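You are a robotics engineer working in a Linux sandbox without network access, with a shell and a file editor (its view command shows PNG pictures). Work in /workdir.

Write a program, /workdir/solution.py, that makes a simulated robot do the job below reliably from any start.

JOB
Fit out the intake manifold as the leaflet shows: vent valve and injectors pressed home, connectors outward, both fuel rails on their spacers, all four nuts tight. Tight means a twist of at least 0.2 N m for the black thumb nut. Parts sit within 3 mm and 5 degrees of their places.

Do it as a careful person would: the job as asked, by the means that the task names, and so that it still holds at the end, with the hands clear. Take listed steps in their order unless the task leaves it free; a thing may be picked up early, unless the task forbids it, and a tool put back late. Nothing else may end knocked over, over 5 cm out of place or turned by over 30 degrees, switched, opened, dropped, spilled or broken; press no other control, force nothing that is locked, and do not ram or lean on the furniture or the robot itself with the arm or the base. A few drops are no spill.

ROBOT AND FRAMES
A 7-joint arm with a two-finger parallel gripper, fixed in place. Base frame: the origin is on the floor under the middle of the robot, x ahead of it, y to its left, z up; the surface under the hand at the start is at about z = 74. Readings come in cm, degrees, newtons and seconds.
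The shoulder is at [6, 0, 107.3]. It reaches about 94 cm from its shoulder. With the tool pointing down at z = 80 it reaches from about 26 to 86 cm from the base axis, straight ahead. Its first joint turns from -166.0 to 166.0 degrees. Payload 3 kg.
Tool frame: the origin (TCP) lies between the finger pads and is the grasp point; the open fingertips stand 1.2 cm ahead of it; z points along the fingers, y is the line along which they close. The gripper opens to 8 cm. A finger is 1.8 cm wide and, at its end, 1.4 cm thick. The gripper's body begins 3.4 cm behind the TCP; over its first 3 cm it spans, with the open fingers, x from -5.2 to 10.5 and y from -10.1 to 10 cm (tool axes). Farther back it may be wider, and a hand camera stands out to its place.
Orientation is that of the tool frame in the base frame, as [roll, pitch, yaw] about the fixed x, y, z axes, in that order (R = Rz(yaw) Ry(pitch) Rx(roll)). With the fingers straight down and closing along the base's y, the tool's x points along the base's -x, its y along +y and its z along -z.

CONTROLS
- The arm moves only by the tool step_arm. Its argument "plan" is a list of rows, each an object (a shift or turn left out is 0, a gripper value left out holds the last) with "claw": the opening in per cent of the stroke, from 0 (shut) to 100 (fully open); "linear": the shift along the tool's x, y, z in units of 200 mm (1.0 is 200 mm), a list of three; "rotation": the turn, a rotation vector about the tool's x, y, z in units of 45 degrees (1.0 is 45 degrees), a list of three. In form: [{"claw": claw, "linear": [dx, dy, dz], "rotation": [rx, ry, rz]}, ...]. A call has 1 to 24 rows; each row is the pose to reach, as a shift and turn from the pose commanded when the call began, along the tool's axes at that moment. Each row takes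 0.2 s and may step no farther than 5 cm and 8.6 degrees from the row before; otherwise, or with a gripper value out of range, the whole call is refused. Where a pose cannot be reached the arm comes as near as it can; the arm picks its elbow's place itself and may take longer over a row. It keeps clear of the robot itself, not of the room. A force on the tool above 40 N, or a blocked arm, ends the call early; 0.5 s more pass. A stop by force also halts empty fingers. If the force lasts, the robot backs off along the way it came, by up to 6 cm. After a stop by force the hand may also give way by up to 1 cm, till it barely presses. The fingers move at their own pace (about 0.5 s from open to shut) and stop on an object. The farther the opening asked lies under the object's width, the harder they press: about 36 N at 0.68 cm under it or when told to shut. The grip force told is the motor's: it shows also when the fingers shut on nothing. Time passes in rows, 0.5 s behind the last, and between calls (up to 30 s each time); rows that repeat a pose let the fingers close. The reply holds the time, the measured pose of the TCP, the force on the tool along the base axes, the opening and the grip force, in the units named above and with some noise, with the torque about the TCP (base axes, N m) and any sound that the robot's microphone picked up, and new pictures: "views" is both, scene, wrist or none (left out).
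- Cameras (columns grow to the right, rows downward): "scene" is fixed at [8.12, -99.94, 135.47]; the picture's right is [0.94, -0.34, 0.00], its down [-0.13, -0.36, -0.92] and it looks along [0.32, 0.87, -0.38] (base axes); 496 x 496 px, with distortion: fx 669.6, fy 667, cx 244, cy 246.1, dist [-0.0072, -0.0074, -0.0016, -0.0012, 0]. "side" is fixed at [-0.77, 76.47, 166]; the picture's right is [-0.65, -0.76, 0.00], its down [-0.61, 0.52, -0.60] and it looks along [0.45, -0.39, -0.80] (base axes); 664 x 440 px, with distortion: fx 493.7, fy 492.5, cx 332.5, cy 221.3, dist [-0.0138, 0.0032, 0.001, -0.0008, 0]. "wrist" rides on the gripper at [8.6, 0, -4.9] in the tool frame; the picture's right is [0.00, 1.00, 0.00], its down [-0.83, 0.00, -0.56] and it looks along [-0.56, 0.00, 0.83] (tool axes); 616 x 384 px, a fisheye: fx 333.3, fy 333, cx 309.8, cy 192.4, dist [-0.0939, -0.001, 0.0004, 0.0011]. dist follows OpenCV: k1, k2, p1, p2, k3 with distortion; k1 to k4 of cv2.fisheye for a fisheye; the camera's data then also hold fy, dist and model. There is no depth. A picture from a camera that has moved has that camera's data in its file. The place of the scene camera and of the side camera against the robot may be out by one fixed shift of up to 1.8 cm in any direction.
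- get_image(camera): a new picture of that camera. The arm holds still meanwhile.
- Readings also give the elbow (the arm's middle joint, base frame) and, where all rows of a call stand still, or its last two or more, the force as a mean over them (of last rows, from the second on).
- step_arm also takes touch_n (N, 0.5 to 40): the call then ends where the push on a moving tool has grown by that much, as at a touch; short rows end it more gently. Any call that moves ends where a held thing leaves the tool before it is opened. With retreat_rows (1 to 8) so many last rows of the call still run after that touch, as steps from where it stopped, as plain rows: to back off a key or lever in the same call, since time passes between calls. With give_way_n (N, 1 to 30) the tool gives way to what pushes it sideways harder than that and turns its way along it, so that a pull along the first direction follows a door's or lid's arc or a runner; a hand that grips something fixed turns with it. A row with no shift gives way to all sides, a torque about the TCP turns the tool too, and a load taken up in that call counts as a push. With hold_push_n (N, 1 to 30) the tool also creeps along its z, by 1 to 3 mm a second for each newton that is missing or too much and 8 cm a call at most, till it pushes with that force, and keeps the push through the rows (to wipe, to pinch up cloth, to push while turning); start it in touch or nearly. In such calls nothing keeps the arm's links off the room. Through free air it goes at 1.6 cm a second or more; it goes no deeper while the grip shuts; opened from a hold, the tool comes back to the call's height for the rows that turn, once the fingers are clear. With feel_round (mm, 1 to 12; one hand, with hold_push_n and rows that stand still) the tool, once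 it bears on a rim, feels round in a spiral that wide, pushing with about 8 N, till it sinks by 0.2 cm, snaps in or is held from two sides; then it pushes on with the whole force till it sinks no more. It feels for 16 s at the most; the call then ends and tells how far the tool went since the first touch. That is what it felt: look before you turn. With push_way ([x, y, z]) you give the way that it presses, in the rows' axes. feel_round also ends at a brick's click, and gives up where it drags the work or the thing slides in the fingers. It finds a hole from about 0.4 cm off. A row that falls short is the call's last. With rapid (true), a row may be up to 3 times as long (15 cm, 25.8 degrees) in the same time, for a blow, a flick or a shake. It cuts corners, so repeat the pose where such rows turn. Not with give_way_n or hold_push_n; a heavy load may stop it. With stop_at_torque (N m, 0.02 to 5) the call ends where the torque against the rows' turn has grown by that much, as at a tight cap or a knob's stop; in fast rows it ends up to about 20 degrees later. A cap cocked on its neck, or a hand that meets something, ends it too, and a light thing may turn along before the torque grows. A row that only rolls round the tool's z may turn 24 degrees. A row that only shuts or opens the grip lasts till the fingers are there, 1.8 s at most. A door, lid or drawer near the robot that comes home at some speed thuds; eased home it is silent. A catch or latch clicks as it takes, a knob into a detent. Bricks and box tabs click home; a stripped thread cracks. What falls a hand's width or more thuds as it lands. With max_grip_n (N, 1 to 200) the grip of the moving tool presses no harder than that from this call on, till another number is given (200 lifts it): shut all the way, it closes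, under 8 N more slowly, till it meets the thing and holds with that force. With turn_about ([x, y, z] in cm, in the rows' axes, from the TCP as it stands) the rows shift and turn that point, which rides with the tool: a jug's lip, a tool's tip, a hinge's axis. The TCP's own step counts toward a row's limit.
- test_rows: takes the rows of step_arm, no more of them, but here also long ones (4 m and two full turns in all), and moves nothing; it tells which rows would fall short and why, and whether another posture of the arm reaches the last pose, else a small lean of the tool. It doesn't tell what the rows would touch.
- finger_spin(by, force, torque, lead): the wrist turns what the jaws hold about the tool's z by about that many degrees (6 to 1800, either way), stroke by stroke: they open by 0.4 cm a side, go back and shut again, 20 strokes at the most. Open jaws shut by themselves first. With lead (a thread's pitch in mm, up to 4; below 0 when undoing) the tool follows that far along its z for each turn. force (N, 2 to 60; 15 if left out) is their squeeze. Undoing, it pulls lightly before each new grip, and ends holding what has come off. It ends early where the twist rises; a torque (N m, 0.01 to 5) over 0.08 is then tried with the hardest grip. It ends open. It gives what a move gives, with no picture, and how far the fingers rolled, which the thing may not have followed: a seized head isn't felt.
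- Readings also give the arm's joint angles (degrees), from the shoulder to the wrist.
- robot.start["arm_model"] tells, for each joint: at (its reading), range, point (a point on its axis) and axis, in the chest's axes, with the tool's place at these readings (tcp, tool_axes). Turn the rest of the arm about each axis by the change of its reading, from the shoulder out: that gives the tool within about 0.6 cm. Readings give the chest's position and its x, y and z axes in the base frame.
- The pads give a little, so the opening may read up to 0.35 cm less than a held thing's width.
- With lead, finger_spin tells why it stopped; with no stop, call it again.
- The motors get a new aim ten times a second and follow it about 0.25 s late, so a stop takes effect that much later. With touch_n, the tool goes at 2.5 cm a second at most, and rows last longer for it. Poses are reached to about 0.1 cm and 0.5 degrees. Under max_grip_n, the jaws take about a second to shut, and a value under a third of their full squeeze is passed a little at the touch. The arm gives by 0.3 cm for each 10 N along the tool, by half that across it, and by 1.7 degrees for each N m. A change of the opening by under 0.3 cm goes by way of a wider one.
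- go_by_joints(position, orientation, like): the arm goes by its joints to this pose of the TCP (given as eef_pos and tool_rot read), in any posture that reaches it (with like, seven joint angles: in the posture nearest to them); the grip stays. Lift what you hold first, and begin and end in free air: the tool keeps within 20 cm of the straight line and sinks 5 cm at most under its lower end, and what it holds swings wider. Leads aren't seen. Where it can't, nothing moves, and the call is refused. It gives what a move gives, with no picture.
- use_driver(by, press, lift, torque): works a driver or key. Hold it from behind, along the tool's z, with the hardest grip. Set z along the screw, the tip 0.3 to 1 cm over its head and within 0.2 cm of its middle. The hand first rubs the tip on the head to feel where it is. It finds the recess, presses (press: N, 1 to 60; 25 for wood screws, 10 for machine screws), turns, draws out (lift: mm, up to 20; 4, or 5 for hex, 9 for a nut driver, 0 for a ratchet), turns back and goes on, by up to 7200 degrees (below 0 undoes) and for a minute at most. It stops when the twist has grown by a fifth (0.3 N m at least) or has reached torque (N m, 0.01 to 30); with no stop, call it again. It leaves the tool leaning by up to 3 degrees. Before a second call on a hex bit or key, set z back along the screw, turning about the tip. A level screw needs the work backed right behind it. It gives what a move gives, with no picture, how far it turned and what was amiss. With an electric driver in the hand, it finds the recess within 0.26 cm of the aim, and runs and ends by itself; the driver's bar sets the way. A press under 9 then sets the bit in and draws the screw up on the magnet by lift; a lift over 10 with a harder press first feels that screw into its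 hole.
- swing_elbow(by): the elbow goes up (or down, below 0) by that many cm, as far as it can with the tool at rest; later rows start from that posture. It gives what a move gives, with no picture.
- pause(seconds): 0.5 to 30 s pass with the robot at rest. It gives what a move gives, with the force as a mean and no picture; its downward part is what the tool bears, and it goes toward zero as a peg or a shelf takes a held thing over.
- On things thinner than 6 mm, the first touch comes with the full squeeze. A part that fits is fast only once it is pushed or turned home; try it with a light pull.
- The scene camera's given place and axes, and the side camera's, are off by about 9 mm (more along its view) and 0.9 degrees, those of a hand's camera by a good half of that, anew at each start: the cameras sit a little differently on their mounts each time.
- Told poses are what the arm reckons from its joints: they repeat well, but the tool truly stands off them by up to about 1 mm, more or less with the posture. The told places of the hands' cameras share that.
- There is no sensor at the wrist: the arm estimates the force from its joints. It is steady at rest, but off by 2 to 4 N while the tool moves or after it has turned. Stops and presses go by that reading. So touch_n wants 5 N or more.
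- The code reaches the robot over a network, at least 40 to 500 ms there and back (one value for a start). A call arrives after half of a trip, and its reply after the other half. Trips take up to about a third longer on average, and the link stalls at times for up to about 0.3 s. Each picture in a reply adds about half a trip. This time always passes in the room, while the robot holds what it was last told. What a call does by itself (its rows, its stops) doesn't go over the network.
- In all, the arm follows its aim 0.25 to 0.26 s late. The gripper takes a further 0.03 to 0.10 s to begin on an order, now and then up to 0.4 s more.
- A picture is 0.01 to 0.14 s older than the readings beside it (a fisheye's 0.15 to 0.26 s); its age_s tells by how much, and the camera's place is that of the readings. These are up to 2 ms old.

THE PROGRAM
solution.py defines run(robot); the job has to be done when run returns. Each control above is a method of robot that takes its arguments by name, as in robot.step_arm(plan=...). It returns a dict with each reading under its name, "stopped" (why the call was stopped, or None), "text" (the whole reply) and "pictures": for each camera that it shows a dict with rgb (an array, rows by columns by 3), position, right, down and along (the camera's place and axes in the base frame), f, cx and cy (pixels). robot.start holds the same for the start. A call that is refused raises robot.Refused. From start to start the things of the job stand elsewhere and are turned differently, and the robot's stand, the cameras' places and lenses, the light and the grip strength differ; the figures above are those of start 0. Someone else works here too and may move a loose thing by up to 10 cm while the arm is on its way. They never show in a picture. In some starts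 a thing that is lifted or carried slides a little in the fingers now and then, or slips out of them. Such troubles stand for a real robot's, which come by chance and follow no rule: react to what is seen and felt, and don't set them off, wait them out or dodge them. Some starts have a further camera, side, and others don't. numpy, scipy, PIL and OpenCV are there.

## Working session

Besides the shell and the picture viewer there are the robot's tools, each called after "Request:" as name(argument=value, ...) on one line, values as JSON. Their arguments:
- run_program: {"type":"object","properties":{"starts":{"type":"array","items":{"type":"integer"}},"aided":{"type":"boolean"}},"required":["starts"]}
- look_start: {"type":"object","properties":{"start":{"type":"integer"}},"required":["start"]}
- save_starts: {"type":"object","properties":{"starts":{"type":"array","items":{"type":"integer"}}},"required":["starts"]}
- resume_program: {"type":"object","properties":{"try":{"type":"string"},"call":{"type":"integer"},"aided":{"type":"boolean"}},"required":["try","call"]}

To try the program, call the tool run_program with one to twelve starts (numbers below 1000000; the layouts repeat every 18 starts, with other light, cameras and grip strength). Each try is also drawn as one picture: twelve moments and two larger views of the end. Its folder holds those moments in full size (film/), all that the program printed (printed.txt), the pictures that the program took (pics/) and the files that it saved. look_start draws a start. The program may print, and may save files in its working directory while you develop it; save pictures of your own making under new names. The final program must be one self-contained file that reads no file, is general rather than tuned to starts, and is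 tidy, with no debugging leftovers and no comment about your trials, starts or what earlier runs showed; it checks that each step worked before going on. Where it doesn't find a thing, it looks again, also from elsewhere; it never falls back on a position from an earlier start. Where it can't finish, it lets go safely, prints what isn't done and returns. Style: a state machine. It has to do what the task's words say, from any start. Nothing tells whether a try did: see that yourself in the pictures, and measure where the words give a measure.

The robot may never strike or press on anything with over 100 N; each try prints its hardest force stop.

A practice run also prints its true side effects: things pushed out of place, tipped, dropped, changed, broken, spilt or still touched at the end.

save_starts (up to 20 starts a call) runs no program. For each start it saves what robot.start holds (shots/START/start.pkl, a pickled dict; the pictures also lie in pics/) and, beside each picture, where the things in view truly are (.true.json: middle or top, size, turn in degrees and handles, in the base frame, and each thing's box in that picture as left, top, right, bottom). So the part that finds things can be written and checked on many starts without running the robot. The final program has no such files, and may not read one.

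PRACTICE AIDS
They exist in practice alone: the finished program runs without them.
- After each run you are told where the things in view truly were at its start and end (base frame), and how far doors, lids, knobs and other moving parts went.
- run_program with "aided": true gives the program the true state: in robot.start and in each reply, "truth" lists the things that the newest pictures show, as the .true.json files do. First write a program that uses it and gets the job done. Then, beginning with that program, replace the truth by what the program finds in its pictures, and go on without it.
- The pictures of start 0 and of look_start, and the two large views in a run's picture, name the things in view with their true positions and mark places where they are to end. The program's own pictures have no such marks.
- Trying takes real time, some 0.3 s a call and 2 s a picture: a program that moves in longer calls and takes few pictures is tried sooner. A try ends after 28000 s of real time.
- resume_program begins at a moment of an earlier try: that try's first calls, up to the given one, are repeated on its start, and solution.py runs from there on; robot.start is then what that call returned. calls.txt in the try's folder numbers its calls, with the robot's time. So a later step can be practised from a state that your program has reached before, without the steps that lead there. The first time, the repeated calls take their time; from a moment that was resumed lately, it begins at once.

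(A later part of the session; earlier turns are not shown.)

```bash
cd /workdir && cat src/g_plan.py
```

```text
# --------------------------------------------------------------------------- planning

Grasp = collections.namedtuple("Grasp", "cost pose width opening direct")
Placing = collections.namedtuple("Placing", "cost seat pose")

GRIP_HEIGHT = {INJECTOR: 3.95, VALVE: 2.7, SPACER: 2.4, NUT: 1.85, RAIL: 1.6}
SLACK = 0.45  # how far each finger opens to let go
STEEP = 42    # a part that slants more than this is righted by its top end
CARRY = 8.0   # the added cost of a grasp that serves only to move a part to a better place
PROBE = [(0, 0, 4, 0.1, 0.1, 4)]  # an upright needle, for telling how far things stand from a place


def slant(hold):
    """By how much a held part is turned, between the pads, from hanging along the fingers."""
    return np.degrees(np.arctan2(-hold.axis[0], -hold.axis[2]))


def pivoted(hold, degrees):
    """The held part after it has turned between the pads to this slant."""
    return hold.turned(turn(EY, degrees - slant(hold)), hold(hold.local(0.2 * UP) * UP))


def top_first(shape, hold):
    """A spacer has no top of its own: the end nearer the hand serves."""
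    return hold @ Pose(SPACER.height * UP, UPENDED) if shape is SPACER and hold.axis[2] > 0 else hold


def squared(hold):
    """A held rail once its flanks lie flat on the pads."""
    return hold.turned(swing(hold.R[:, 1], EY * np.sign(hold.R[1, 1])), np.zeros(3))


def aligned(shape, hold, target, tool):
    """The tool pose that brings a held part to target; for a round part the one turned least from tool."""
    if shape.round:
        held = tool @ hold
        target = Pose(target.p, swing(held.axis, target.axis) @ held.R)
    return target @ hold.inverse()


class Planner:
    """Chooses poses and paths that the arm reaches and that keep clear of what is known."""

    def __init__(self, world, arm):
        self.world, self.arm, self.chain = world, arm, arm.chain
        self.failed = []  # tool poses at which something did not work

    def room(self, poses, boxes, skipped=()):
        return np.minimum(clearance(poses, boxes, self.world.others(*skipped)), lowest(poses, boxes) - self.world.bench)

    def arm_room(self, q):
        """The gap between the wrist with the forearm and the things, in these postures."""
        _, _, points, axes = self.chain.forward(q)
        poses = [Pose(p, np.c_[np.cross(y, z), y, z]) for p, y, z in zip(points[:, 5], axes[:, 5], -axes[:, 4])]
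        return self.room(poses, np.array([[0, 3.8, 0, 3, 9, 4.8], [0, 3.8, 13, 4.8, 9, 16]]))

    def effort(self, poses):
        """The cost of being at these poses: strain, the turn to get there, and failures there."""
        q, strain = self.chain.inverse(poses)
        cost = np.where(self.arm_room(q) > 0.5, 2 * strain + abs(q[:, 6] - self.arm.joints[6]) / 900, np.inf)
        p, R = stack(poses)
        for pose in self.failed:
            cost += 2.5 * (norm(p - pose.p) < 2) * (np.einsum("nij,ij->n", R, pose.R) > 2.85)
        return cost

    def tightness(self, poses, gap, skipped, lifts=(0.6, 2.0, 4.0, 7.0)):
        """The cost of narrow room for the hand at these poses and above them; infinite where there is none."""
        boxes = hand_boxes(gap)
        above = np.min([self.room([o.shifted(lift * UP) for o in poses], boxes, skipped) for lift in lifts], 0)
        return np.where(np.minimum(self.room(poses, boxes, skipped), above) > 0.1, 4 * ramp(above, 0.85, 0) ** 2, np.inf)

    def tracks(self, sweep):
        """Ways with the ends and turns of a sweep: itself, and lanes over, before and behind the manifold."""
        yield sweep
        a, b = self.world.frame.local([sweep[0].p, sweep[-1].p])
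        for lane in (0, -3, 3, -16, 16):
            corners = self.world.frame([a, *((np.clip(u, -26, 26), lane, z) for u, _, z in (a, b)), b])
            gone = np.r_[0, np.cumsum(norm(np.diff(corners, axis=0)) + 1e-6)]
            places = np.transpose([np.interp(np.linspace(0, gone[-1], len(sweep)), gone, along) for along in corners.T])
            yield [Pose(p, o.R) for p, o in zip(places, sweep)]

    def raised(self, track, floors, clear):
        """A path over the track, as little above the floors as is clear, with a rise and a descent at its ends."""
        heights, blocked = np.array(floors), np.arange(len(track))
        while len(blocked):
            poses = [track[k].shifted((heights[k] + more - track[k].p[2]) * UP) for k in blocked for more in (0, 3)]
            blocked = blocked[~clear(poses).reshape(-1, 2).all(1)]
            heights[blocked] += 0.8
        gone = np.cumsum([0] + [d + a / 8 for d, a in (a.apart(b) for a, b in zip(track, track[1:]))])
        heights = np.max(heights - 0.9 * np.maximum(0, abs(gone - gone[:, None]) - 1.5), 1)
        across = [o.shifted((z - o.p[2]) * UP) for o, z in zip(track, heights)]
        up, down = ([track[k].toward(across[k], share) for share in np.arange(10) / 10] for k in (0, -1))
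        return up + across + down[::-1]

    def hazard(self, path, shape, hold):
        """How likely a part that fell from this path would be lost, off the bench or down between the runners."""
        held = [o @ hold for o in path]
        middles = np.array([o(shape.middle) for o in held])
        u, v, _ = abs(self.world.frame.local(middles)).T
        over_plenum = (u < 20) & (v < 5)
        bounce = 1 + 0.35 * np.maximum(0, lowest(held, shape.boxes) - self.world.bench - LEDGE[2] * over_plenum)
        to_runners = np.where(over_plenum, 5 - v, 1.5 * np.hypot(np.maximum(0, u - 20), np.maximum(0, v - 12)))
        to_edge = np.array([self.world.margin(p) for p in middles])
        spans = [max(d, a / 3) for d, a in (a.apart(b) for a, b in zip(path, path[1:]))]
        return spans @ (0.02 + 0.5 * np.exp(-to_runners / bounce) + np.exp(-np.maximum(0, to_edge) / bounce))[1:]

    def route(self, goal, gap, thing=None, hold=None):
        """A clear path to goal. A part is carried low, and where a fall would do least harm."""
        def room(poses):
            gaps = self.room(poses, boxes, [thing])
            return np.minimum(gaps, self.room([o @ hold for o in poses], thing.shape.boxes, [thing])) if hold else gaps

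        boxes, margin, (sweep, postures) = hand_boxes(gap), 1.2 if hold else 1.8, self.arm.sweep(goal)
        if not sweep:
            raise Setback("out of reach")
        gaps = room(sweep)
        if np.all(np.array(goal.apart(sweep[0])) < (5, 45)) and gaps.min() > max(0.3, min(margin, *gaps[[0, -1]] - 0.1)):
            return sweep
        heights = stack(sweep)[0][:, 2]
        under = np.minimum(lowest(sweep, boxes), lowest([o @ hold for o in sweep], thing.shape.boxes) if hold else np.inf)
        floors = heights - under + self.world.bench + (2.5 if hold else 5)
        kept = [0, -1] if hold else slice(None)
        floors[kept] = np.maximum(floors, heights)[kept]
        options = []
        for track in self.tracks(sweep):
            path = self.raised(track, floors, lambda poses: room(poses) > margin)
            q, strain = self.chain.inverse(path[10:-10:2], postures[::2])
            cost = 20 * np.sum(np.isinf(strain)) + 100 * np.sum(self.arm_room(q) < 0.3)
            options.append((cost + (self.hazard(path, thing.shape, hold) if hold else 0), path))
            if options[-1][0] == 0:
                break
        return min(options, key=first)[1]

    def leap(self, goal):
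        """A pose over goal, with its posture, to go to by the joints where rows would let the elbow drift; or None."""
        arm, high = self.arm, goal.shifted(max(0, self.arm.aim.p[2] - goal.p[2]) * UP)
        (q,), (strain,) = self.chain.inverse([high])
        if strain < 1 and (abs(arm.joints[2]) > 25 or abs(arm.joints[6] - q[6]) > 90):
            postures = np.linspace(arm.joints, q, 40)
            p, R = self.chain.forward(postures)[:2]
            if (self.room(list(map(Pose, p, R)), hand_boxes(arm.gap)).min() > 1.9 and self.arm_room(postures).min() > 1.9
                    and norm(p - np.linspace(p[0], p[-1], 40)).max() < 17 and p[:, 2].min() > min(p[[0, -1], 2]) - 4):
                return high, q
        return None

    def viewpoint(self, target, distance, turned=0, lean=8, skipped=()):
        """A pose for a picture of target, as near as can be to the given turn from facing outward and lean."""
        options = [(abs(more) / 30 + extra / 25 + back / 8,
                    viewpoint(target, distance + back, heading(target - self.chain.shoulder) + turned + more, lean + extra))
                   for more in (0, -30, 30, -60, 60, -120, 120, 180) for extra in (0, 10, 20, 30, 40) for back in (0, 6, 14)]
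        costs, poses = zip(*options)
        costs = costs + self.effort(poses) + 100 * (self.room(poses, hand_boxes(8)) < 1.9)
        costs += [6 * self.world.hidden((o @ CAMERA).p, target + 0.7 * sphere(6), skipped).mean() for o in poses]
        if costs.min() > 99:
            raise Setback("no place to look from")
        return poses[costs.argmin()]

    def way_out(self, gap, thing, hold):
        """The direction in which the hand, with what it holds, gets clear most easily."""
        now = self.arm.aim

        def room(way):
            path = [now.shifted(way * far) for far in (0.7, 1.5, 2.5, 4)]
            gaps = self.room(path, hand_boxes(gap), [thing])
            return np.minimum(0.6, np.minimum(gaps, self.room([o @ hold for o in path], thing.shape.boxes, [thing]))).sum() + way[2]

        return max([UP, -now.axis, *unit(UP + 0.6 * circle(8))], key=room)

    def closings(self, thing, direct):
        """Directions in which the fingers may close on a thing, each with a cost."""
        R, axis = thing.pose.R, thing.pose.axis
        if thing.shape is RAIL:
            ways = [(abs(yaw) / 8, R @ turn(UP, yaw) @ turn(EX, roll) @ EY)
                    for roll in range(-20, 21, 5) for yaw in ((0,) if direct else (0, -4, 4))]
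        elif not direct:
            ways = [(2 * np.sin(2 * np.radians(angle(way, axis))) ** 2, way) for way in self.world.frame.R.dot(circle(24)[:12].T).T]
        elif thing.shape is INJECTOR:
            ways = [(cost + (off / 25) ** 2, R @ turn(UP, across + off) @ EY)
                    for across, cost in ((0, 0), (90, 0.6)) for off in (-20, -10, 0, 10, 20)]
        else:
            start = unit(np.cross(axis, UP if abs(axis[2]) < 0.98 else self.world.frame.R[:, 0]))
            ways = [(0, turn(axis, degrees) @ start) for degrees in range(0, 180, 15)]
        return [(cost + 3.5 * abs(way[2]), side * way) for cost, way in ways for side in (-1, 1) if abs(way[2]) < 0.55]

    def grip_places(self, thing, R, direct):
        """Where on a thing the tool may stand, each with a cost."""
        shape, height = thing.shape, GRIP_HEIGHT[thing.shape]
        if shape is RAIL:  # by its middle to lift it, by an end to tow it
            spots = [(x * x / 3, x) for x in np.arange(-2.8, 3, 0.7)] if direct else \
                [(abs(x - 19) / 3, side * x) for x in np.arange(17.1, 20.4, 0.4) for side in (-1, 1)]
            return [(cost + rise, thing.pose([x, 0, height + rise])) for cost, x in spots for rise in (0, 0.4, 0.7)]
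        heights = [height]
        if shape is SPACER:
            heights = [shape.core[2] + (height - shape.core[2]) * round(thing.pose.axis[2])]
        if not direct:
            heights = [shape.core[2]] + [z for z in np.arange(0.6, shape.height, 0.9) if abs(thing.pose.axis @ R[:, 1]) < 0.8]
        rises = (0, 0.2, 0.4, 0.6, 0.85) + (1.1, 1.35) * int(shape is SPACER and abs(thing.pose.axis[2]) > 0.9)
        return [(1.5 * rise ** 2 + 3 * abs(x) + (not direct) * abs(z - height) / 3, thing.pose(z * UP) + rise * UP + x * R[:, 0])
                for z in heights for rise in rises for x in ((0,) if direct and not shape.round else (0, -0.45, 0.45))]

    def grasp_options(self, thing, direct):
        """Costs and poses, cheapest first."""
        options = []
        for (cost, way), pitch in itertools.product(self.closings(thing, direct), range(-40, 51 if direct else 71, 10)):
            z = turn(way, pitch) @ unit(way * way[2] - UP)
            R = np.c_[np.cross(way, z), way, z]
            for more, place in self.grip_places(thing, R, direct):
                askew = direct and slant(top_first(thing.shape, Pose(place, R).inverse() @ thing.pose))
                more += (askew / 120) ** 4 if thing.shape is INJECTOR else abs(askew) / 40
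                options.append((cost + more + (pitch / 45) ** 2 + CARRY * (not direct), Pose(place, R)))
        floors = lowest([pose for _, pose in options], hand_boxes(2))
        return sorted(itertools.compress(options, floors > self.world.bench + 0.1), key=first)

    def grasp(self, thing, seats, limit=np.inf):
        """The best grasp of a thing, if any. A direct one lets it be fitted at one of the seats, another only moved."""
        cloud = thing.pose(np.r_[thing.shape.points, thing.shape.skin[:, :3]])
        best, verdicts = Grasp(limit, None, 0, 0, False), {}
        for direct in (True, False) if seats else (False,):
            options = self.grasp_options(thing, direct) if direct or best.cost > CARRY else []
            while options and options[0][0] < best.cost - 0.15 * (best.cost % CARRY if best.pose else 0):
                batch, options = [self.enclose(cloud, *option, direct) for option in options[:150]], options[150:]
                for grasp in self.feasible(thing, [grasp for grasp in batch if grasp], best.cost):
                    if grasp.cost < best.cost:
                        key = direct, grasp.pose.R.round(2).tobytes()
                        if key not in verdicts:
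                            verdicts[key] = self.outlook(thing, grasp, seats)
                        best = min(best, grasp._replace(cost=grasp.cost + verdicts[key], direct=direct and verdicts[key] < CARRY), key=first)
        return best if best.pose else None

    @staticmethod
    def enclose(cloud, cost, pose, direct):
        """The grasp with the fingers evenly about what lies between them."""
        x, y, z = pose.local(cloud).T
        padded, passed = y[(abs(x) < 0.9) & (abs(z - 0.2) < 1)], y[(abs(x) < 1.1) & (z < 1.3)]
        if len(padded) and np.ptp(padded) > 1.2 and not np.any((abs(x) < 2.2) & (z < -3.2)):
            middle = (padded.min() + padded.max()) / 2
            if abs(passed - middle).max() < 3.75:
                return Grasp(cost, pose.shifted(middle * pose.R[:, 1]), np.ptp(padded), 2 * abs(passed - middle).max(), direct)
        return None

    def feasible(self, thing, grasps, limit):
        """Those of the grasps that are in reach and have room, with their openings; cheapest first."""
        sized, found = collections.defaultdict(list), []
        gaps = self.room([g.pose for g in grasps], hand_boxes(0)[6:], [thing]) if grasps else []
        for (grasp, gap), (slack, cost) in itertools.product(zip(grasps, gaps), ((0.7, 0), (0.45, 0.4), (0.22, 1.2))):
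            if gap > 0.1 and grasp.cost + cost < limit:
                sized[min(8.0, round(5 * grasp.opening + 10 * slack) / 5)].append(grasp._replace(cost=grasp.cost + cost))
        for opening, group in sized.items():
            boxes = hand_boxes(opening)
            group = list(itertools.compress(group, self.room([g.pose for g in group], boxes[:6], [thing]) > 0.1))
            if group:
                poses = [g.pose for g in group]
                way_in = np.min([self.room([o.shifted(-back * o.axis) for o in poses], boxes, [thing]) for back in (1.5, 3.5, 7)]
                                + [clearance(poses, boxes[7:], [thing]) - 0.1], 0)
                costs = self.tightness(poses, opening, [thing]) + np.where(way_in > 0.1, 0, np.inf)
                found += [g._replace(cost=g.cost + cost, opening=opening) for g, cost in zip(group, costs) if g.cost + cost < limit]
        efforts = np.maximum(*(self.effort([g.pose.shifted(-back * g.pose.axis) for g in found]) for back in (0, 7))) if found else []
        return sorted((g._replace(cost=g.cost + effort) for g, effort in zip(found, efforts) if np.isfinite(effort)), key=first)

    def outlook(self, thing, grasp, seats):
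        """What it would cost to fit a thing, or else to set it down, after this grasp."""
        hold = top_first(thing.shape, grasp.pose.inverse() @ thing.pose)
        if thing.shape is RAIL:
            return grasp.direct and 0.5 * self.placing(thing, squared(hold), seats).cost
        cost = 0.5 * self.righting(thing, hold, seats)[0] if grasp.direct else np.inf
        return cost if cost < CARRY else CARRY * grasp.direct + 0.5 * self.lowered(thing.shape, hold, grasp.pose, grasp.width)[0]

    def righting(self, thing, hold, seats):
        """The cost of fitting a held part, and the slant to which it has to be turned next, if any."""
        options, now = [(self.placing(thing, hold, seats).cost, None)], slant(hold)
        if thing.shape in (INJECTOR, VALVE, SPACER) and options[0][0] > 1.2:
            if abs(now) < STEEP:
                options += [(self.placing(thing, pivoted(hold, degrees), seats).cost + 1, degrees)
                            for degrees in (0, -12, 12) if abs(degrees - now) > 7]
            elif abs(now) < 118:
                degrees = np.sign(now) * (18 if thing.shape is INJECTOR else 28)
                options.append((self.righting(thing, pivoted(hold, degrees), seats)[0] + 1, degrees))
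        return min(options, key=first)

    def placing(self, thing, hold, seats):
        """The best seat and tool pose for a held part."""
        yaws = range(0, 360, 15 if thing.shape.round else 360)
        options = [(seat, self.world.frame @ seat.pose @ Pose(R=turn(UP, yaw)) @ hold.inverse()) for seat in seats for yaw in yaws]
        poses, tilt = [pose for _, pose in options], angle(hold.axis, -UP)
        if tilt > 62:
            return Placing(np.inf, None, None)
        x, y, z = hold(thing.shape.points).T
        gap = np.ptp(np.r_[0, y[(abs(x) < 1) & (z < 1.3)]]) + 2 * SLACK
        stud = [self.world.manifold] * (thing.shape in (SPACER, NUT))
        cramped = np.array([seat.cramped for seat, _ in options])  # such seats go first, while there is a choice
        costs = self.effort(poses) + self.tightness(poses, gap, [thing] + stud) + (tilt / 35) ** 2 + 1.6 * (cramped.max() - cramped)
        if stud:
            costs += np.where(clearance(poses, hand_boxes(gap), stud) > 0.1, 0, np.inf)
        return Placing(costs.min(), *options[costs.argmin()])

    def coaxial(self, point, gap, skipped):
        """The best pose with the fingers straight down at this point."""
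        poses = [Pose(point, self.world.frame.R @ hand_down(yaw)) for yaw in range(0, 360, 15)]
        costs = self.effort(poses) + self.tightness(poses, gap, skipped)
        if not np.isfinite(costs.min()):
            raise Setback("no room above a fitted part")
        return poses[costs.argmin()]

    def stroke(self, thing, hold, degrees):
        """A path along which the plenum's blind end turns a lightly held part to this slant."""
        before, side = slant(hold), np.sign(slant(hold) - degrees)
        holds = [pivoted(hold, now) for now in np.linspace(before, degrees, 8)]
        if abs(before) < STEEP:  # sideways, with its foot against the wall
            R, path = turn(EY, 8 - side * degrees) @ hand_down(90 - 90 * side), []
            for turned in holds:
                points, foot = turned(thing.shape.points) @ R.T, R @ turned.p
                edge = min(foot[2] + 1.1, -1.5)
                path.append(Pose(LEDGE - [points[points[:, 2] < edge, 0].min(initial=0), foot[1], edge], R))
            start = path[0].shifted(1.2 * EX)
        else:  # downward, with its top end on the edge
            R = hand_down(90 + 90 * side)
            points = hold(thing.shape.points) @ R.T
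            touch = -points[points[:, 0] < -1, 2].min(initial=0)
            path = [Pose(LEDGE + [1.3, -(R @ hold(thing.shape.core))[1], z], R) for z in np.linspace(touch, -2.3, 8)]
            start = path[0].shifted(1.2 * UP)
        options = []
        for aside in (0, -1.8, 1.8, -3.6, 3.6):
            poses = [self.world.frame @ o.shifted(aside * EY) for o in [start] + path]
            gap = min(self.room(poses, hand_boxes(self.arm.gap), [thing, self.world.casting]).min(),
                      self.room([o @ h for o, h in zip(poses[1:], holds)], thing.shape.boxes, [thing, self.world.casting]).min())
            if gap > 0.1 and np.isfinite(self.chain.inverse(poses)[1]).all():
                options.append((min(gap, 1) - abs(aside) / 20, poses))
        if not options:
            raise Setback(f"no way to right the {thing.shape.name}")
        return max(options, key=first)[1]

    def lowered(self, shape, hold, now, gap):
        """The tool pose, pitched from now, that best stands the held part on the bench, with its cost."""
        options, boxes = [], hand_boxes(gap + 1.5)
        now = now.turned(swing(now.R[:, 1], level(now.R[:, 1])), now.p)
        for pitch in range(-100, 101, 10) if shape is not RAIL else range(-50, 51, 2):
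            tool = now.turned(turn(now.R[:, 1], pitch), now.p)
            held = tool @ hold
            foot, hand = held(shape.points)[:, 2].min(), lowest([tool], boxes)[0] - 0.25
            askew = min(angle(held.R[2], rest[2]) for rest in shape.rests) * (1 + 4 * (shape is RAIL))
            askew += angle(held.axis, UP) * shape.round * (1 + (shape is NUT))
            options.append((3 * max(0, foot - hand) + askew / 30 + (angle(tool.axis, -UP) / 50) ** 4,
                            tool.shifted((self.world.bench - min(foot, hand)) * UP)))
        return min(options, key=first)

    def free_place(self, thing, hold):
        """A tool pose that sets the held part down in an open place within easy reach."""
        world, low = self.world, self.lowered(thing.shape, hold, self.arm.aim, self.arm.gap)[1]
        spots = [world.frame([u, v, 0]) for u in range(-56, 57, 2) for v in range(-24, 31, 2)]
        spots = [Pose(p) for p in spots if world.margin(p) > 5 and 33 < norm(level(p - self.chain.shoulder)) < 74]
        others = world.others(thing)
        merit = clearance(spots, PROBE, others, 7.0) + clearance(spots, PROBE, [world.casting] + world.loose(LEAFLET), 14.0) / 2
        merit += [min(15, world.margin(o.p)) / 2.5 - norm(o.p - low.p) / 25 for o in spots]
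        foot = level(low(hold(thing.shape.middle))) + world.bench * UP
        options = [(abs(yaw) / 200 - merit[k], low.turned(turn(UP, yaw), foot).shifted(spots[k].p - foot))
                   for k in np.argsort(-merit)[:150:3] for yaw in range(-180, 180, 30)]
        costs, poses = zip(*options)
        costs = costs + self.effort(poses) + self.tightness([o.shifted(0.3 * UP) for o in poses], self.arm.gap + 1.5, [thing])
        costs += 100 * (clearance([o @ hold for o in poses], thing.shape.boxes, others) < 0.8)
        if costs.min() > 50:
            raise Setback("no free place")
        return poses[costs.argmin()]

    def towing(self, rail, seats):
        """Tool poses by which a rail, held by its end, is towed lengthwise to where its middle can be taken."""
        now, start, boxes, options = self.arm.aim, rail.pose, hand_boxes(self.arm.gap + 2 * SLACK), []
        along = start.R[:, 0] * np.sign(start.local(now.p)[0])
        high = now.turned(turn(np.cross(along, UP), 13), start.p - RAIL.blocks[0, 3] * along)
        for way in np.arange(1, 48, 0.7)[:, None] * along:
            rail.pose = start.shifted(way)
            if min(clearance([rail.pose], RAIL.boxes, self.world.others(rail)), self.room([high.shifted(way)], boxes, [rail])) < 0.3:
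                break
            cost = self.tightness([now.shifted(way)], self.arm.gap + 2 * SLACK, [rail])[0] + norm(way) / 30
            limit = min([CARRY - 1] + [option[0] for option in options]) - cost
            grasp = limit > 0 and self.grasp(rail, seats, limit)
            if grasp:
                options.append((cost + grasp.cost, [high, high.shifted(way), now.shifted(way)]))
        rail.pose = start
        return min(options, key=first)[1] if options else None

    def hemmed_in(self, thing, seats):
        """Whether a part would be hard to take once these seats are filled."""
        fitted = [Thing(seat.shape, self.world.frame @ seat.pose) for seat in seats]
        if clearance([Pose(thing.middle)], PROBE, fitted, 12.0)[0] > 11:
            return False
        now = self.grasp(thing, [])
        self.world.things += fitted
        later = now and self.grasp(thing, [], now.cost + 3)
        self.world.things = self.world.others(*fitted)
        return not later
```

```bash
cd /workdir && cat src/h_hand.py src/i_job.py; cat ex/devrun.py; cat ex/dev.py
```

```text
# ----------------------------------------------------------------------------- skills

class Hand:
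    """Looking, fetching and handling. Each skill checks its outcome and raises Setback if it failed."""

    def __init__(self, arm, sight):
        self.arm, self.sight, self.world = arm, sight, sight.world
        self.planner, self.surveyor = Planner(self.world, arm), Surveyor(sight)
        self.part = self.hold = None  # what is held, and its pose in the tool frame

    def expect(self, ran=True):
        if self.part and self.arm.gap < 0.9:
            raise Setback(f"the {self.part.shape.name} slipped out")
        if not ran:
            raise Setback(self.arm.stopped)
        if self.part:
            self.part.pose = self.arm.pose @ self.hold

    def travel(self, goal, opening=None, **options):
        path = self.planner.route(goal, opening or self.arm.gap, self.part, self.hold)
        self.expect(self.arm.glide(path, opening=opening, **options))

    def shift(self, by, **options):
        self.expect(self.arm.move(self.arm.aim.shifted(by), **options))

    def look(self, target, distance, turned=0, lean=8, skipped=()):
        self.travel(self.planner.viewpoint(target, distance, turned, lean, skipped), opening=8, rest=2, look=True)
        return self.arm.view

    def search(self, shape, place):
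        """Looks about a place for a part that the world lacks."""
        target = level(place) + (self.world.bench + 2) * UP
        self.surveyor.find_small(shape, [self.look(target, 27, turned, 17) for turned in (-70, 70)])

    def confirm(self, thing, view):
        """Refines a loose part's pose with a close picture. Tells whether the part is still there."""
        shape, sight = thing.shape, self.sight
        self.world.things.remove(thing)
        for views in ([view, *thing.views[:2]], [view]):
            if shape is RAIL:
                pose = sight.fit(shape, thing.pose, views, (2, 2, 0.01, 0.01, 0.01, 5), reaches=(1.0, 0.5, 0.2, 0.1))
            else:
                kept = sight.fit(shape, thing.pose, views, FREE if len(views) > 1 else RESTING)
                score, pose = self.surveyor.identify(shape, thing.pose(shape.mark), views)
                pose = kept if sight.match(shape, kept, views) > score + 0.05 else pose
            score = sight.match(shape, pose, [view])
            note("confirm", len(views), "%.2f" % score, np.round(thing.pose.apart(pose), 2), shape=shape, pose=pose)  #dev
            if score > 0.45:
                thing.pose, thing.views = pose, views
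                self.world.things.append(thing)
                return True
        return False

    def approach(self, grasp, **options):
        self.travel(grasp.pose.shifted(-7 * grasp.pose.axis), opening=grasp.opening, **options)

    def pick(self, thing, grasp):
        """Takes a thing up. Tells whether it sits in the fingers as planned."""
        arm = self.arm
        self.approach(grasp, rest=1)
        if not arm.move(grasp.pose, step=0.5, rest=1, touch_n=7) and norm(arm.pose.p - grasp.pose.p) > 0.5:
            arm.move(grasp.pose.shifted(-7 * grasp.pose.axis), step=2)
            raise Setback(f"the way to the {thing.shape.name} is blocked")
        arm.grip()
        if arm.gap < 0.9:
            arm.open(grasp.opening)
            arm.move(grasp.pose.shifted(-7 * grasp.pose.axis), step=2)
            raise Setback(f"the fingers missed the {thing.shape.name}")
        self.part, self.hold = thing, top_first(thing.shape, arm.pose.inverse() @ thing.pose)
        return abs(arm.gap - grasp.width + 0.1) < 0.45

    def lift(self):
        self.shift(4 * self.planner.way_out(self.arm.gap, self.part, self.hold), step=0.8)

    def release(self, slack=SLACK):
        """Opens and draws back along the fingers. Returns what was held."""
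        arm, part = self.arm, self.part
        part.pose, part.views = arm.pose @ self.hold, ()
        self.part = self.hold = None
        arm.open(min(8, arm.gap + 2 * slack))
        arm.move(arm.aim.shifted(-5.5 * arm.aim.axis), step=1.5)
        return part

    def put_down(self):
        """Sets the held part down in an open place and returns it."""
        goal = self.planner.free_place(self.part, self.hold)
        self.travel(goal.shifted(3.5 * UP), rest=1)
        self.arm.move(goal.shifted(0.05 * UP), step=0.35, rest=1, touch_n=6)
        return self.release(0.75)

    def see_hold(self, spread):
        """Measures how the part sits in the fingers; its slant may be off by spread degrees."""
        sight, view, shape, own = self.sight, self.arm.picture(), self.part.shape, [self.part]
        axis = view.tool.R @ self.hold.axis
        across = unit(np.cross(view.tool.R[:, 1], axis))
        axes = np.c_[across, np.cross(axis, across), axis]
        groups = [[(view.tool @ pivoted(self.hold, slant(self.hold) + more)).shifted(x * across + z * axis)
                   for x in (-0.5, 0, 0.5) for z in (-1, -0.5, 0, 0.5, 1)] for more in range(-spread, spread + 1, 10)]
        kept = sight.fit(shape, view.tool @ self.hold, [view], (0.07, 0.1, 0.5, 3, 10, 8), own, axes, (0.3, 0.15, 0.1, 0.1))
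        score, pose = max((sight.match(shape, kept, [view], own) + 0.04, kept),
                          sight.choose(shape, groups, [view], (0.3, 0.1, 0.5, 3, 10, 8), 3, own, axes), key=first)
        note("hold %.2f" % score, pose is kept, np.round(view.tool.local(pose(GRIP_HEIGHT[shape] * UP)), 2), "slant %.1f" % slant(view.tool.inverse() @ pose), np.round(self.hold.apart(view.tool.inverse() @ pose), 2), shape=shape, pose=pose)  #dev
        if score < 0.45:
            raise Setback(f"the {shape.name} does not sit in the fingers as it should")
        self.part.pose, self.hold = pose, view.tool.inverse() @ pose

    def right(self, degrees):
        """Turns the held part between the pads to about this slant."""
        start, *path = self.planner.stroke(self.part, self.hold, degrees)
        self.travel(start, rest=1)
        self.arm.grip(3)
        self.arm.move(*path, step=0.5, rest=1, touch_n=9)
        self.arm.grip()
        self.hold = pivoted(self.hold, degrees)
        clear = self.arm.aim.shifted(0.8 * self.world.frame.R[:, 0])
        self.expect(self.arm.move(clear, Pose(level(clear.p) + start.p * UP, clear.R), step=1.5, rest=3, look=True))
        self.see_hold(40)

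    def line_up(self, placing):
        """Holds the part just over its seat. Returns the tool pose at which it will be home."""
        seat, goal, world = placing.seat, placing.pose, self.world
        above = (seat.depth + 0.9) * UP
        self.travel(goal.shifted(above + 1.5 * UP))
        for _ in range(4):
            self.expect(self.arm.move(goal.shifted(above), step=0.8, rest=3, look=True))
            self.see_hold(20)
            frame = self.sight.fit(MANIFOLD, world.frame, [self.arm.view], (0.15, 0.15, 0.03, 0.01, 0.01, 0.1),
                                   [world.manifold], reaches=(0.25, 0.12, 0.1))
            before, goal = goal, aligned(seat.shape, self.hold, frame @ seat.pose, goal)
            note("line up", np.round(frame(seat.pose.p) - world.frame(seat.pose.p), 2), np.round(before.apart(goal), 2))  #dev
            if self.planner.room([goal], hand_boxes(self.arm.gap)[2:], [self.part])[0] < 0 or angle(goal.axis, -UP) > 62:
                raise Setback(f"the {seat.shape.name} has shifted in the fingers")
            if np.all(np.array(before.apart(goal)) < (0.6, 4)):
                self.expect(self.arm.move(goal.shifted(above - 0.4 * UP), step=0.3, rest=1))
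                return goal
        raise Setback(f"the {seat.shape.name} does not keep still in the fingers")

    def enter(self, goal, seat, short):
        """Lowers the part into its bore or onto its stud, to so much short of home, feeling for the way in if need be."""
        arm = self.arm
        if not arm.move(goal.shifted(max(short, seat.depth - 1.0) * UP), step=0.15, rest=1, touch_n=5):
            self.expect()
            if arm.pose.p[2] - goal.p[2] > seat.depth - 0.6:
                arm.move(arm.aim, rest=3, hold_push_n=8, feel_round=4, push_way=(-arm.aim.R[2]).tolist())
                note("felt", np.round(arm.pose.p - goal.p, 2))  #dev
        self.expect()

    def press(self, force):
        """Pushes down, by small steps, until the push has grown to this force."""
        arm = self.arm
        for _ in range(14):
            if arm.force[2] > force:
                return
            self.shift(-np.clip((force - arm.force[2]) / 45, 0.08, 0.25) * UP, rest=2)
        raise Setback("the part gives way")


# -------------------------------------------------------------------------------- job

State = enum.Enum("State", "LOCATE SURVEY CHOOSE PICK MOVE_ASIDE RIGHT FIT TIGHTEN CHECK TWIST RECOVER LEAVE DONE")

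SURVEY_TARGETS = [(-12, -12), (-35, -5), (-28, 22), (0, 20), (28, 22), (38, -5), (14, -12)]  # about the manifold


class Job:
    """The state machine. Each state is a method that returns the next one."""

    def __init__(self, robot):
        self.robot, self.arm, self.steps = robot, Arm(robot), leaflet_steps()
        self.hand = self.world = self.planner = None
        self.thing = self.grasp = None  # the part being dealt with, and how it is to be taken
        self.views = []
        self.setbacks = self.surveys = 0

    def run(self):
        state = State.LOCATE
        while state is not State.DONE:
            note("==", state.name, self.thing.shape.name if self.thing else "", job=self)  #dev
            try:
                state = getattr(self, state.name.lower())()
            except (Setback, self.robot.Refused) as trouble:
                note("SETBACK", trouble)  #dev
                self.setbacks += 1
                state = State.DONE if state is State.LEAVE or not self.hand else State.RECOVER
        undone = collections.Counter(seat.shape.name for step in self.steps for seat in step if not seat.done)
        print("Not done: " + ", ".join(f"{n} x {name}" for name, n in undone.items()) if undone else "The manifold is fitted out.")

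    @property
    def seats(self):
        """The empty seats of the leaflet's first step that has any."""
        return next(filter(None, ([seat for seat in step if not seat.done] for step in self.steps)), [])

    def overlook(self, target, distance, turned, lean):
        """A picture from high above the bench, where nothing is in the way."""
        for more in (0, 10, 20, 30, 40):
            goal = viewpoint(target, distance, heading(target - self.arm.chain.shoulder) + turned, lean + more)
            path = self.arm.sweep(goal)[0]
            if path:
                self.arm.glide(path, opening=8, rest=2, look=True)
                break
        return self.arm.picture()

    def locate(self):
        """Finds the manifold and, by it, how the camera sits on the hand."""
        arm, foot = self.arm, level(self.arm.chain.shoulder) + BENCH_HEIGHT * UP
        for azimuth in sorted((0, 40, -40, 80, -80), key=lambda a: abs(a - heading(arm.pose.p - foot))):
            frame, _ = find_manifold(self.overlook(foot + turn(UP, azimuth) @ EX * 50, 50, 0, 15))
            if frame:
                views = [self.overlook(frame.p, 46, 0, 10)]
                frame, count = find_manifold(views[0])
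                if count > 6:
                    break
        else:
            raise Setback("the manifold is not in sight")
        across = wrap(heading(frame.R[:, 1]) - heading(frame.p - foot))
        views += [self.overlook(frame(6.5 * UP), 34, turned, lean) for turned, lean in ((-80, 25), (85, 25), (165, 15), (across, 42))]
        frame, mount = align(frame, views)
        self.world = World(frame)
        self.hand = Hand(arm, Sight(self.world, views[0]))
        self.planner = self.hand.planner
        self.views = views + [self.overlook(frame([u, v, 0]), 38, 0, 8) for u, v in SURVEY_TARGETS]
        for view in self.views:
            view.remount(mount)
        arm.mount = self.hand.sight.calibrate(self.views, mount)
        return State.SURVEY

    def survey(self):
        """Takes stock of the bench, each time from other places."""
        self.surveys += 1
        if not self.views:
            turned, spread = (45, -45)[self.surveys % 2], (1.0, 1.25, 0.8)[self.surveys % 3]
            self.views = [self.hand.look(self.world.frame([spread * u, spread * v, 2]), 36, side * turned, 15)
                          for side in (1, -1) for u, v in SURVEY_TARGETS[::side]]
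        views, self.views = self.views, []
        self.hand.surveyor.take_stock(views)
        return State.CHOOSE

    def choose(self):
        """Settles on the next part and its grasp; those close to the casting go first, before others are in the way."""
        seats, world = self.seats, self.world
        if not seats:
            return State.LEAVE
        parts = sorted(world.loose(seats[0].shape), key=lambda t: clearance([Pose(t.middle)], [(0, 0, 4, 0.1, 0.1, 4)], [world.casting], 30.0)[0])
        for self.thing in parts:
            self.grasp = self.planner.grasp(self.thing, seats)
            if self.grasp:
                return State.PICK
        return State.SURVEY if self.surveys < 4 else State.LEAVE

    def pick(self):
        hand, thing = self.hand, self.thing
        hand.approach(self.grasp, rest=2, look=True)
        if not hand.confirm(thing, self.arm.view):
            hand.search(thing.shape, thing.middle)
            return State.CHOOSE
        grasp = self.planner.grasp(thing, self.seats)
        if not grasp:
            return State.CHOOSE
        note("grasp c%.1f w%.1f/%.1f" % (grasp.cost, grasp.width, grasp.opening), grasp.direct, tool=grasp.pose)  #dev
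        self.planner.failed.append(grasp.pose)
        as_planned = hand.pick(thing, grasp)
        hand.lift()
        if as_planned:
            self.planner.failed.pop()
        return State.RIGHT if grasp.direct and as_planned else State.MOVE_ASIDE

    def move_aside(self):
        thing = self.hand.put_down()
        self.world.things.remove(thing)
        self.hand.search(thing.shape, thing.middle)
        return State.CHOOSE

    def right(self):
        for _ in range(4):
            cost, degrees = self.planner.righting(self.thing, self.hand.hold, self.seats)
            if degrees is None:
                return State.FIT if np.isfinite(cost) else State.MOVE_ASIDE
            self.hand.right(degrees)
        return State.MOVE_ASIDE

    def fit(self):
        hand, arm, shape = self.hand, self.arm, self.thing.shape
        placing = self.planner.placing(self.thing, hand.hold, self.seats)
        note("placing c%.1f" % placing.cost, placing.seat.pose.p, tool=placing.pose)  #dev
        goal, seat = hand.line_up(placing), placing.seat
        arm.heard = ""
        if shape in (VALVE, INJECTOR):
            hand.enter(goal, seat, 0.2)
            hand.press(18 if shape is VALVE else 11)
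            home = "snap" in arm.heard or arm.pose.p[2] - goal.p[2] < 0.1
        elif shape is NUT:
            hand.enter(goal, seat, 0.8)
            home = arm.pose.p[2] - goal.p[2] < 1.2
        else:
            hand.enter(goal, seat, 0)
            arm.move(arm.aim.shifted((goal.p[2] + 0.1 - arm.aim.p[2]) * UP), step=0.3, rest=1, touch_n=8)
            home = arm.pose.p[2] - goal.p[2] < seat.depth - 1.2
        note("home", home, np.round(arm.pose.p - goal.p, 2), arm.heard)  #dev
        if not home:
            hand.shift((goal.p[2] + seat.depth + 1.5 - arm.aim.p[2]) * UP, step=0.5)
            raise Setback(f"the {shape.name} does not go home")
        hand.release().seat = seat
        return State.TIGHTEN if shape is NUT else State.CHECK

    def tighten(self):
        hand, arm, thing = self.hand, self.arm, self.thing
        point = (self.world.frame @ thing.seat.pose)((GRIP_HEIGHT[NUT] + 0.7) * UP)
        goal = self.planner.coaxial(point, 4.0, [thing, self.world.manifold])
        hand.travel(goal.shifted(2.5 * UP), opening=4.0, rest=1)
        hand.expect(arm.move(goal, step=0.5, rest=1, touch_n=7))
        for _ in range(5):
            arm.call("finger_spin", by=1800, force=15, torque=0.3, lead=1.0)
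            if arm.stopped:
                break
        hand.shift(5 * UP, step=1.5)
        return State.CHECK

    def check(self):
        hand, thing = self.hand, self.thing
        home = self.world.frame @ thing.seat.pose
        views = [hand.look(home(thing.shape.middle), 19, 0, lean, [thing]) for lean in (45, 0)]
        thing.pose = hand.sight.fit(thing.shape, home, views, (0.2, 0.2, 0.5, 3, 3, 15), [thing])
        score = hand.sight.match(thing.shape, thing.pose, views, [thing])
        note("check %.2f" % score, np.round(home.local(thing.pose.p), 2), np.round(rotvec(home.R.T @ thing.pose.R), 1), shape=thing.shape, pose=thing.pose)  #dev
        if score < 0.4:
            self.world.things.remove(thing)
            hand.search(thing.shape, thing.middle)
        else:
            thing.seat.done = True
        return State.CHOOSE

    def recover(self):
        """Empties the hand and finds again the part that it dealt with."""
        hand, arm = self.hand, self.arm
        if self.setbacks > 12:
            return State.LEAVE
        if hand.part and arm.gap > 0.9:
            return State.MOVE_ASIDE
        if hand.part:
            hand.release()
        if self.thing in self.world.things and self.thing.seat is None:
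            self.world.things.remove(self.thing)
            if self.thing.shape is RAIL:
                return State.SURVEY
            hand.search(self.thing.shape, self.thing.middle)
        return State.CHOOSE

    def leave(self):
        self.hand.travel(self.planner.viewpoint(self.world.frame.p, 45), opening=8, rest=2)
        return State.DONE


def run(robot):
    Job(robot).run()

import os,traceback
np.set_printoptions(precision=2,suppress=True,linewidth=170)
DEV={}
def note(*a,job=None,shape=None,pose=None,tool=None):
    r=DEV.get('robot'); a=list(a)
    if job: DEV['job']=job; r.tag=a[1]; a.append('t=%.0f'%r.last['time_s']); dump(job,a[1])
    w=DEV['job'].world
    if tool is not None:
        R=w.frame.R.T@tool.R; a+=[w.frame.local(tool.p).round(1),'h%d p%d r%d'%(heading(np.cross(R[:,1],UP)),np.degrees(np.arcsin(R[2,0])),np.degrees(np.arcsin(R[2,1])))]
    if shape is not None:
        c=pose(shape.middle); a+=['at',w.frame.local(c).round(1),'t%.0f'%angle(pose.axis,UP)]
        l=[t for t in r.truth or [] if shape.name in t['name'] and norm(t['centre']-c)<3]
        if l:
            t=min(l,key=lambda t:norm(t['centre']-c)); a+=['TRUE',(t['centre']-c)@DEV['job'].arm.pose.R,'t%s y%s/%.0f'%(t['tilt'],t['yaw'],heading(pose.R[:,0]))]
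        DEV.setdefault('fits',open('fits.pkl','ab')); pickle.dump((r.n,a[0],shape.name,pose.p,pose.R),DEV['fits']); DEV['fits'].flush()
    print(*a,file=LOG)
SHAPES={s.name:s for s in (INJECTOR,VALVE,SPACER,NUT,RAIL,RACK,BOARD,BLOCK,LEAFLET,PEGS)}
def dump(job,state):
    if not job.world or job.world.mat is None: return
    w=job.world; seats=sum(job.steps,[]); P=lambda o:(o.p,o.R)
    d=dict(n=DEV['robot'].n,state=state,time=DEV['robot'].last['time_s'],pos=DEV['robot'].last['eef_pos'],frame=P(w.frame),mat=w.mat,mount=P(job.arm.mount),gain=job.hand.sight.gain,done=[s.done for s in seats],
           things=[(t.shape.name,P(t.pose),seats.index(t.seat) if t.seat else None) for t in w.things[2:]])
    with open('states.pkl','ab') as f: pickle.dump(d,f)
def restore(job,d):
    w=job.world=World(Pose(*d['frame'])); w.mat=d['mat']; seats=sum(job.steps,[])
    for s,x in zip(seats,d['done']): s.done=x
    for n,p,k in d['things']:
        w.things.append(Thing(SHAPES[n],Pose(*p))); w.things[-1].seat=None if k is None else seats[k]
    si=Sight.__new__(Sight); si.world=w; si.gain=d['gain']; job.arm.mount=Pose(*d['mount']); job.arm.view=None
    job.hand=Hand(job.arm,si); job.planner=job.hand.planner
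def states(folder):
    out=[]
    try:
        f=open(folder+'/states.pkl','rb')
        while True: out.append(pickle.load(f))
    except Exception: return out
def run(robot):
    import glob
    robot=DEV['robot']=Rec(robot); job=Job(robot)
    if robot.start['time_s']>1:
        s=os.getcwd().split('_start')[-1].split('_')[0]
        c=[d for f in glob.glob(f'/workdir/runs/*_start{s}')+glob.glob(f'/workdir/runs/*_start{s}_*') for d in states(f) if d['state']=='CHOOSE']
        d=min(c,key=lambda d:norm(np.array(d['pos'])-robot.start['eef_pos'])+abs(d['time']-robot.start['time_s'])/100)
        print('resume',d['n'],d['time'],robot.start['time_s'],file=LOG); restore(job,d); job.locate=lambda:State.CHOOSE; robot.n=d['n']
    if 'STOP' in globals():
        ch=job.choose; job.choose=lambda:State.LEAVE if STOP(job) else ch()
    try: job.run()
    except Exception: print(traceback.format_exc(),file=LOG); print(traceback.format_exc()[-600:])
import pickle, time as _time, sys as _sys
LOG=open('log.txt','w',buffering=1)
class Rec:
    def __init__(s,robot):
        s.r=robot; s.start=robot.start; s.Refused=robot.Refused; s.f=open('log.pkl','wb'); s.n=0; s.tag=''; s.t0=_time.time(); s.last=robot.start; s.truth=robot.start.get('truth')
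        pickle.dump(dict(robot.start,tag='start',n=0),s.f)
    def __getattr__(s,name):
        fn=getattr(s.r,name)
        def call(**a):
            t=_time.time(); o=fn(**a); s.n+=1
            if o.get('truth'): s.truth=o['truth']
            if 'eef_pos' in o: s.last=o
            d=dict(o,tag=s.tag,n=s.n,call=name,args=a)
            for k in ('eef_pos','tool_rot','finger_gap','joint angles'): d.setdefault(k,s.last[k])
            pickle.dump(d,s.f); s.f.flush()
            x={k:v for k,v in a.items() if k not in('plan','views','position','orientation','like')}
            if 'eef_pos' in o:
                print('  #%d %s%s%s %s t=%.0f/%.0f(%.1f) p=%s F=%s gap=%.2f/%.0f %s'%(s.n,'' if name=='step_arm' else name,len(a.get('plan',[])) or '','P' if o.get('pictures') else '',x or '',o['time_s'],_time.time()-s.t0,_time.time()-t,o['eef_pos'],o['wrist_force'],o['finger_gap'],o['grip_force'],(o['stopped'] or '')[:70]),
                 {k:v for k,v in o.items() if k not in KN and not k.startswith('stopped')} or '',file=LOG)
            else: print('  #%d %s %s'%(s.n,name,o['text'][:200] if name!='get_image' else ''),file=LOG)
            return o
        return call
KN=['stopped', 'text', 'time_s', 'eef_pos', 'tool_rot', 'wrist_force', 'torque', 'finger_gap', 'grip_force', 'joint angles', 'elbow', "joints allow a turn about the tool's z of", 'chest position', 'chest axes', 'truth', 'pictures', 'tag','mean force']
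def jpath(arm,goal):
    q,st=arm.chain.inverse([goal])
    if not np.isfinite(st[0]): print('unreachable',goal.p,q,file=LOG); return None
    p,R,_,_=arm.chain.forward(np.linspace(arm.joints,q[0],30)[1:-1])
    z=np.linspace(arm.aim.p[2],goal.p[2],30)[1:-1]; p[:,2]=np.maximum(p[:,2],z)
    arm.want=q[0]
    return [Pose(a,b) for a,b in zip(p,R)]+[goal]
def go(arm,goal,**kw):
    path=jpath(arm,goal)
    if path:
        arm.glide(path,**kw); print('    q',arm.joints,arm.want.round(0),np.round(goal.apart(arm.pose),2),file=LOG)
    return path
def tru(robot,name,near):
    l=[t for t in robot.truth or [] if name in t['name']]
    if l:
        t=min(l,key=lambda t:norm(np.array(t['centre'])-near)); print('    truth',t['name'],t['centre'],t['yaw'],t['tilt'],t['foot_top_z'],file=LOG); return np.array(t['centre'])
```

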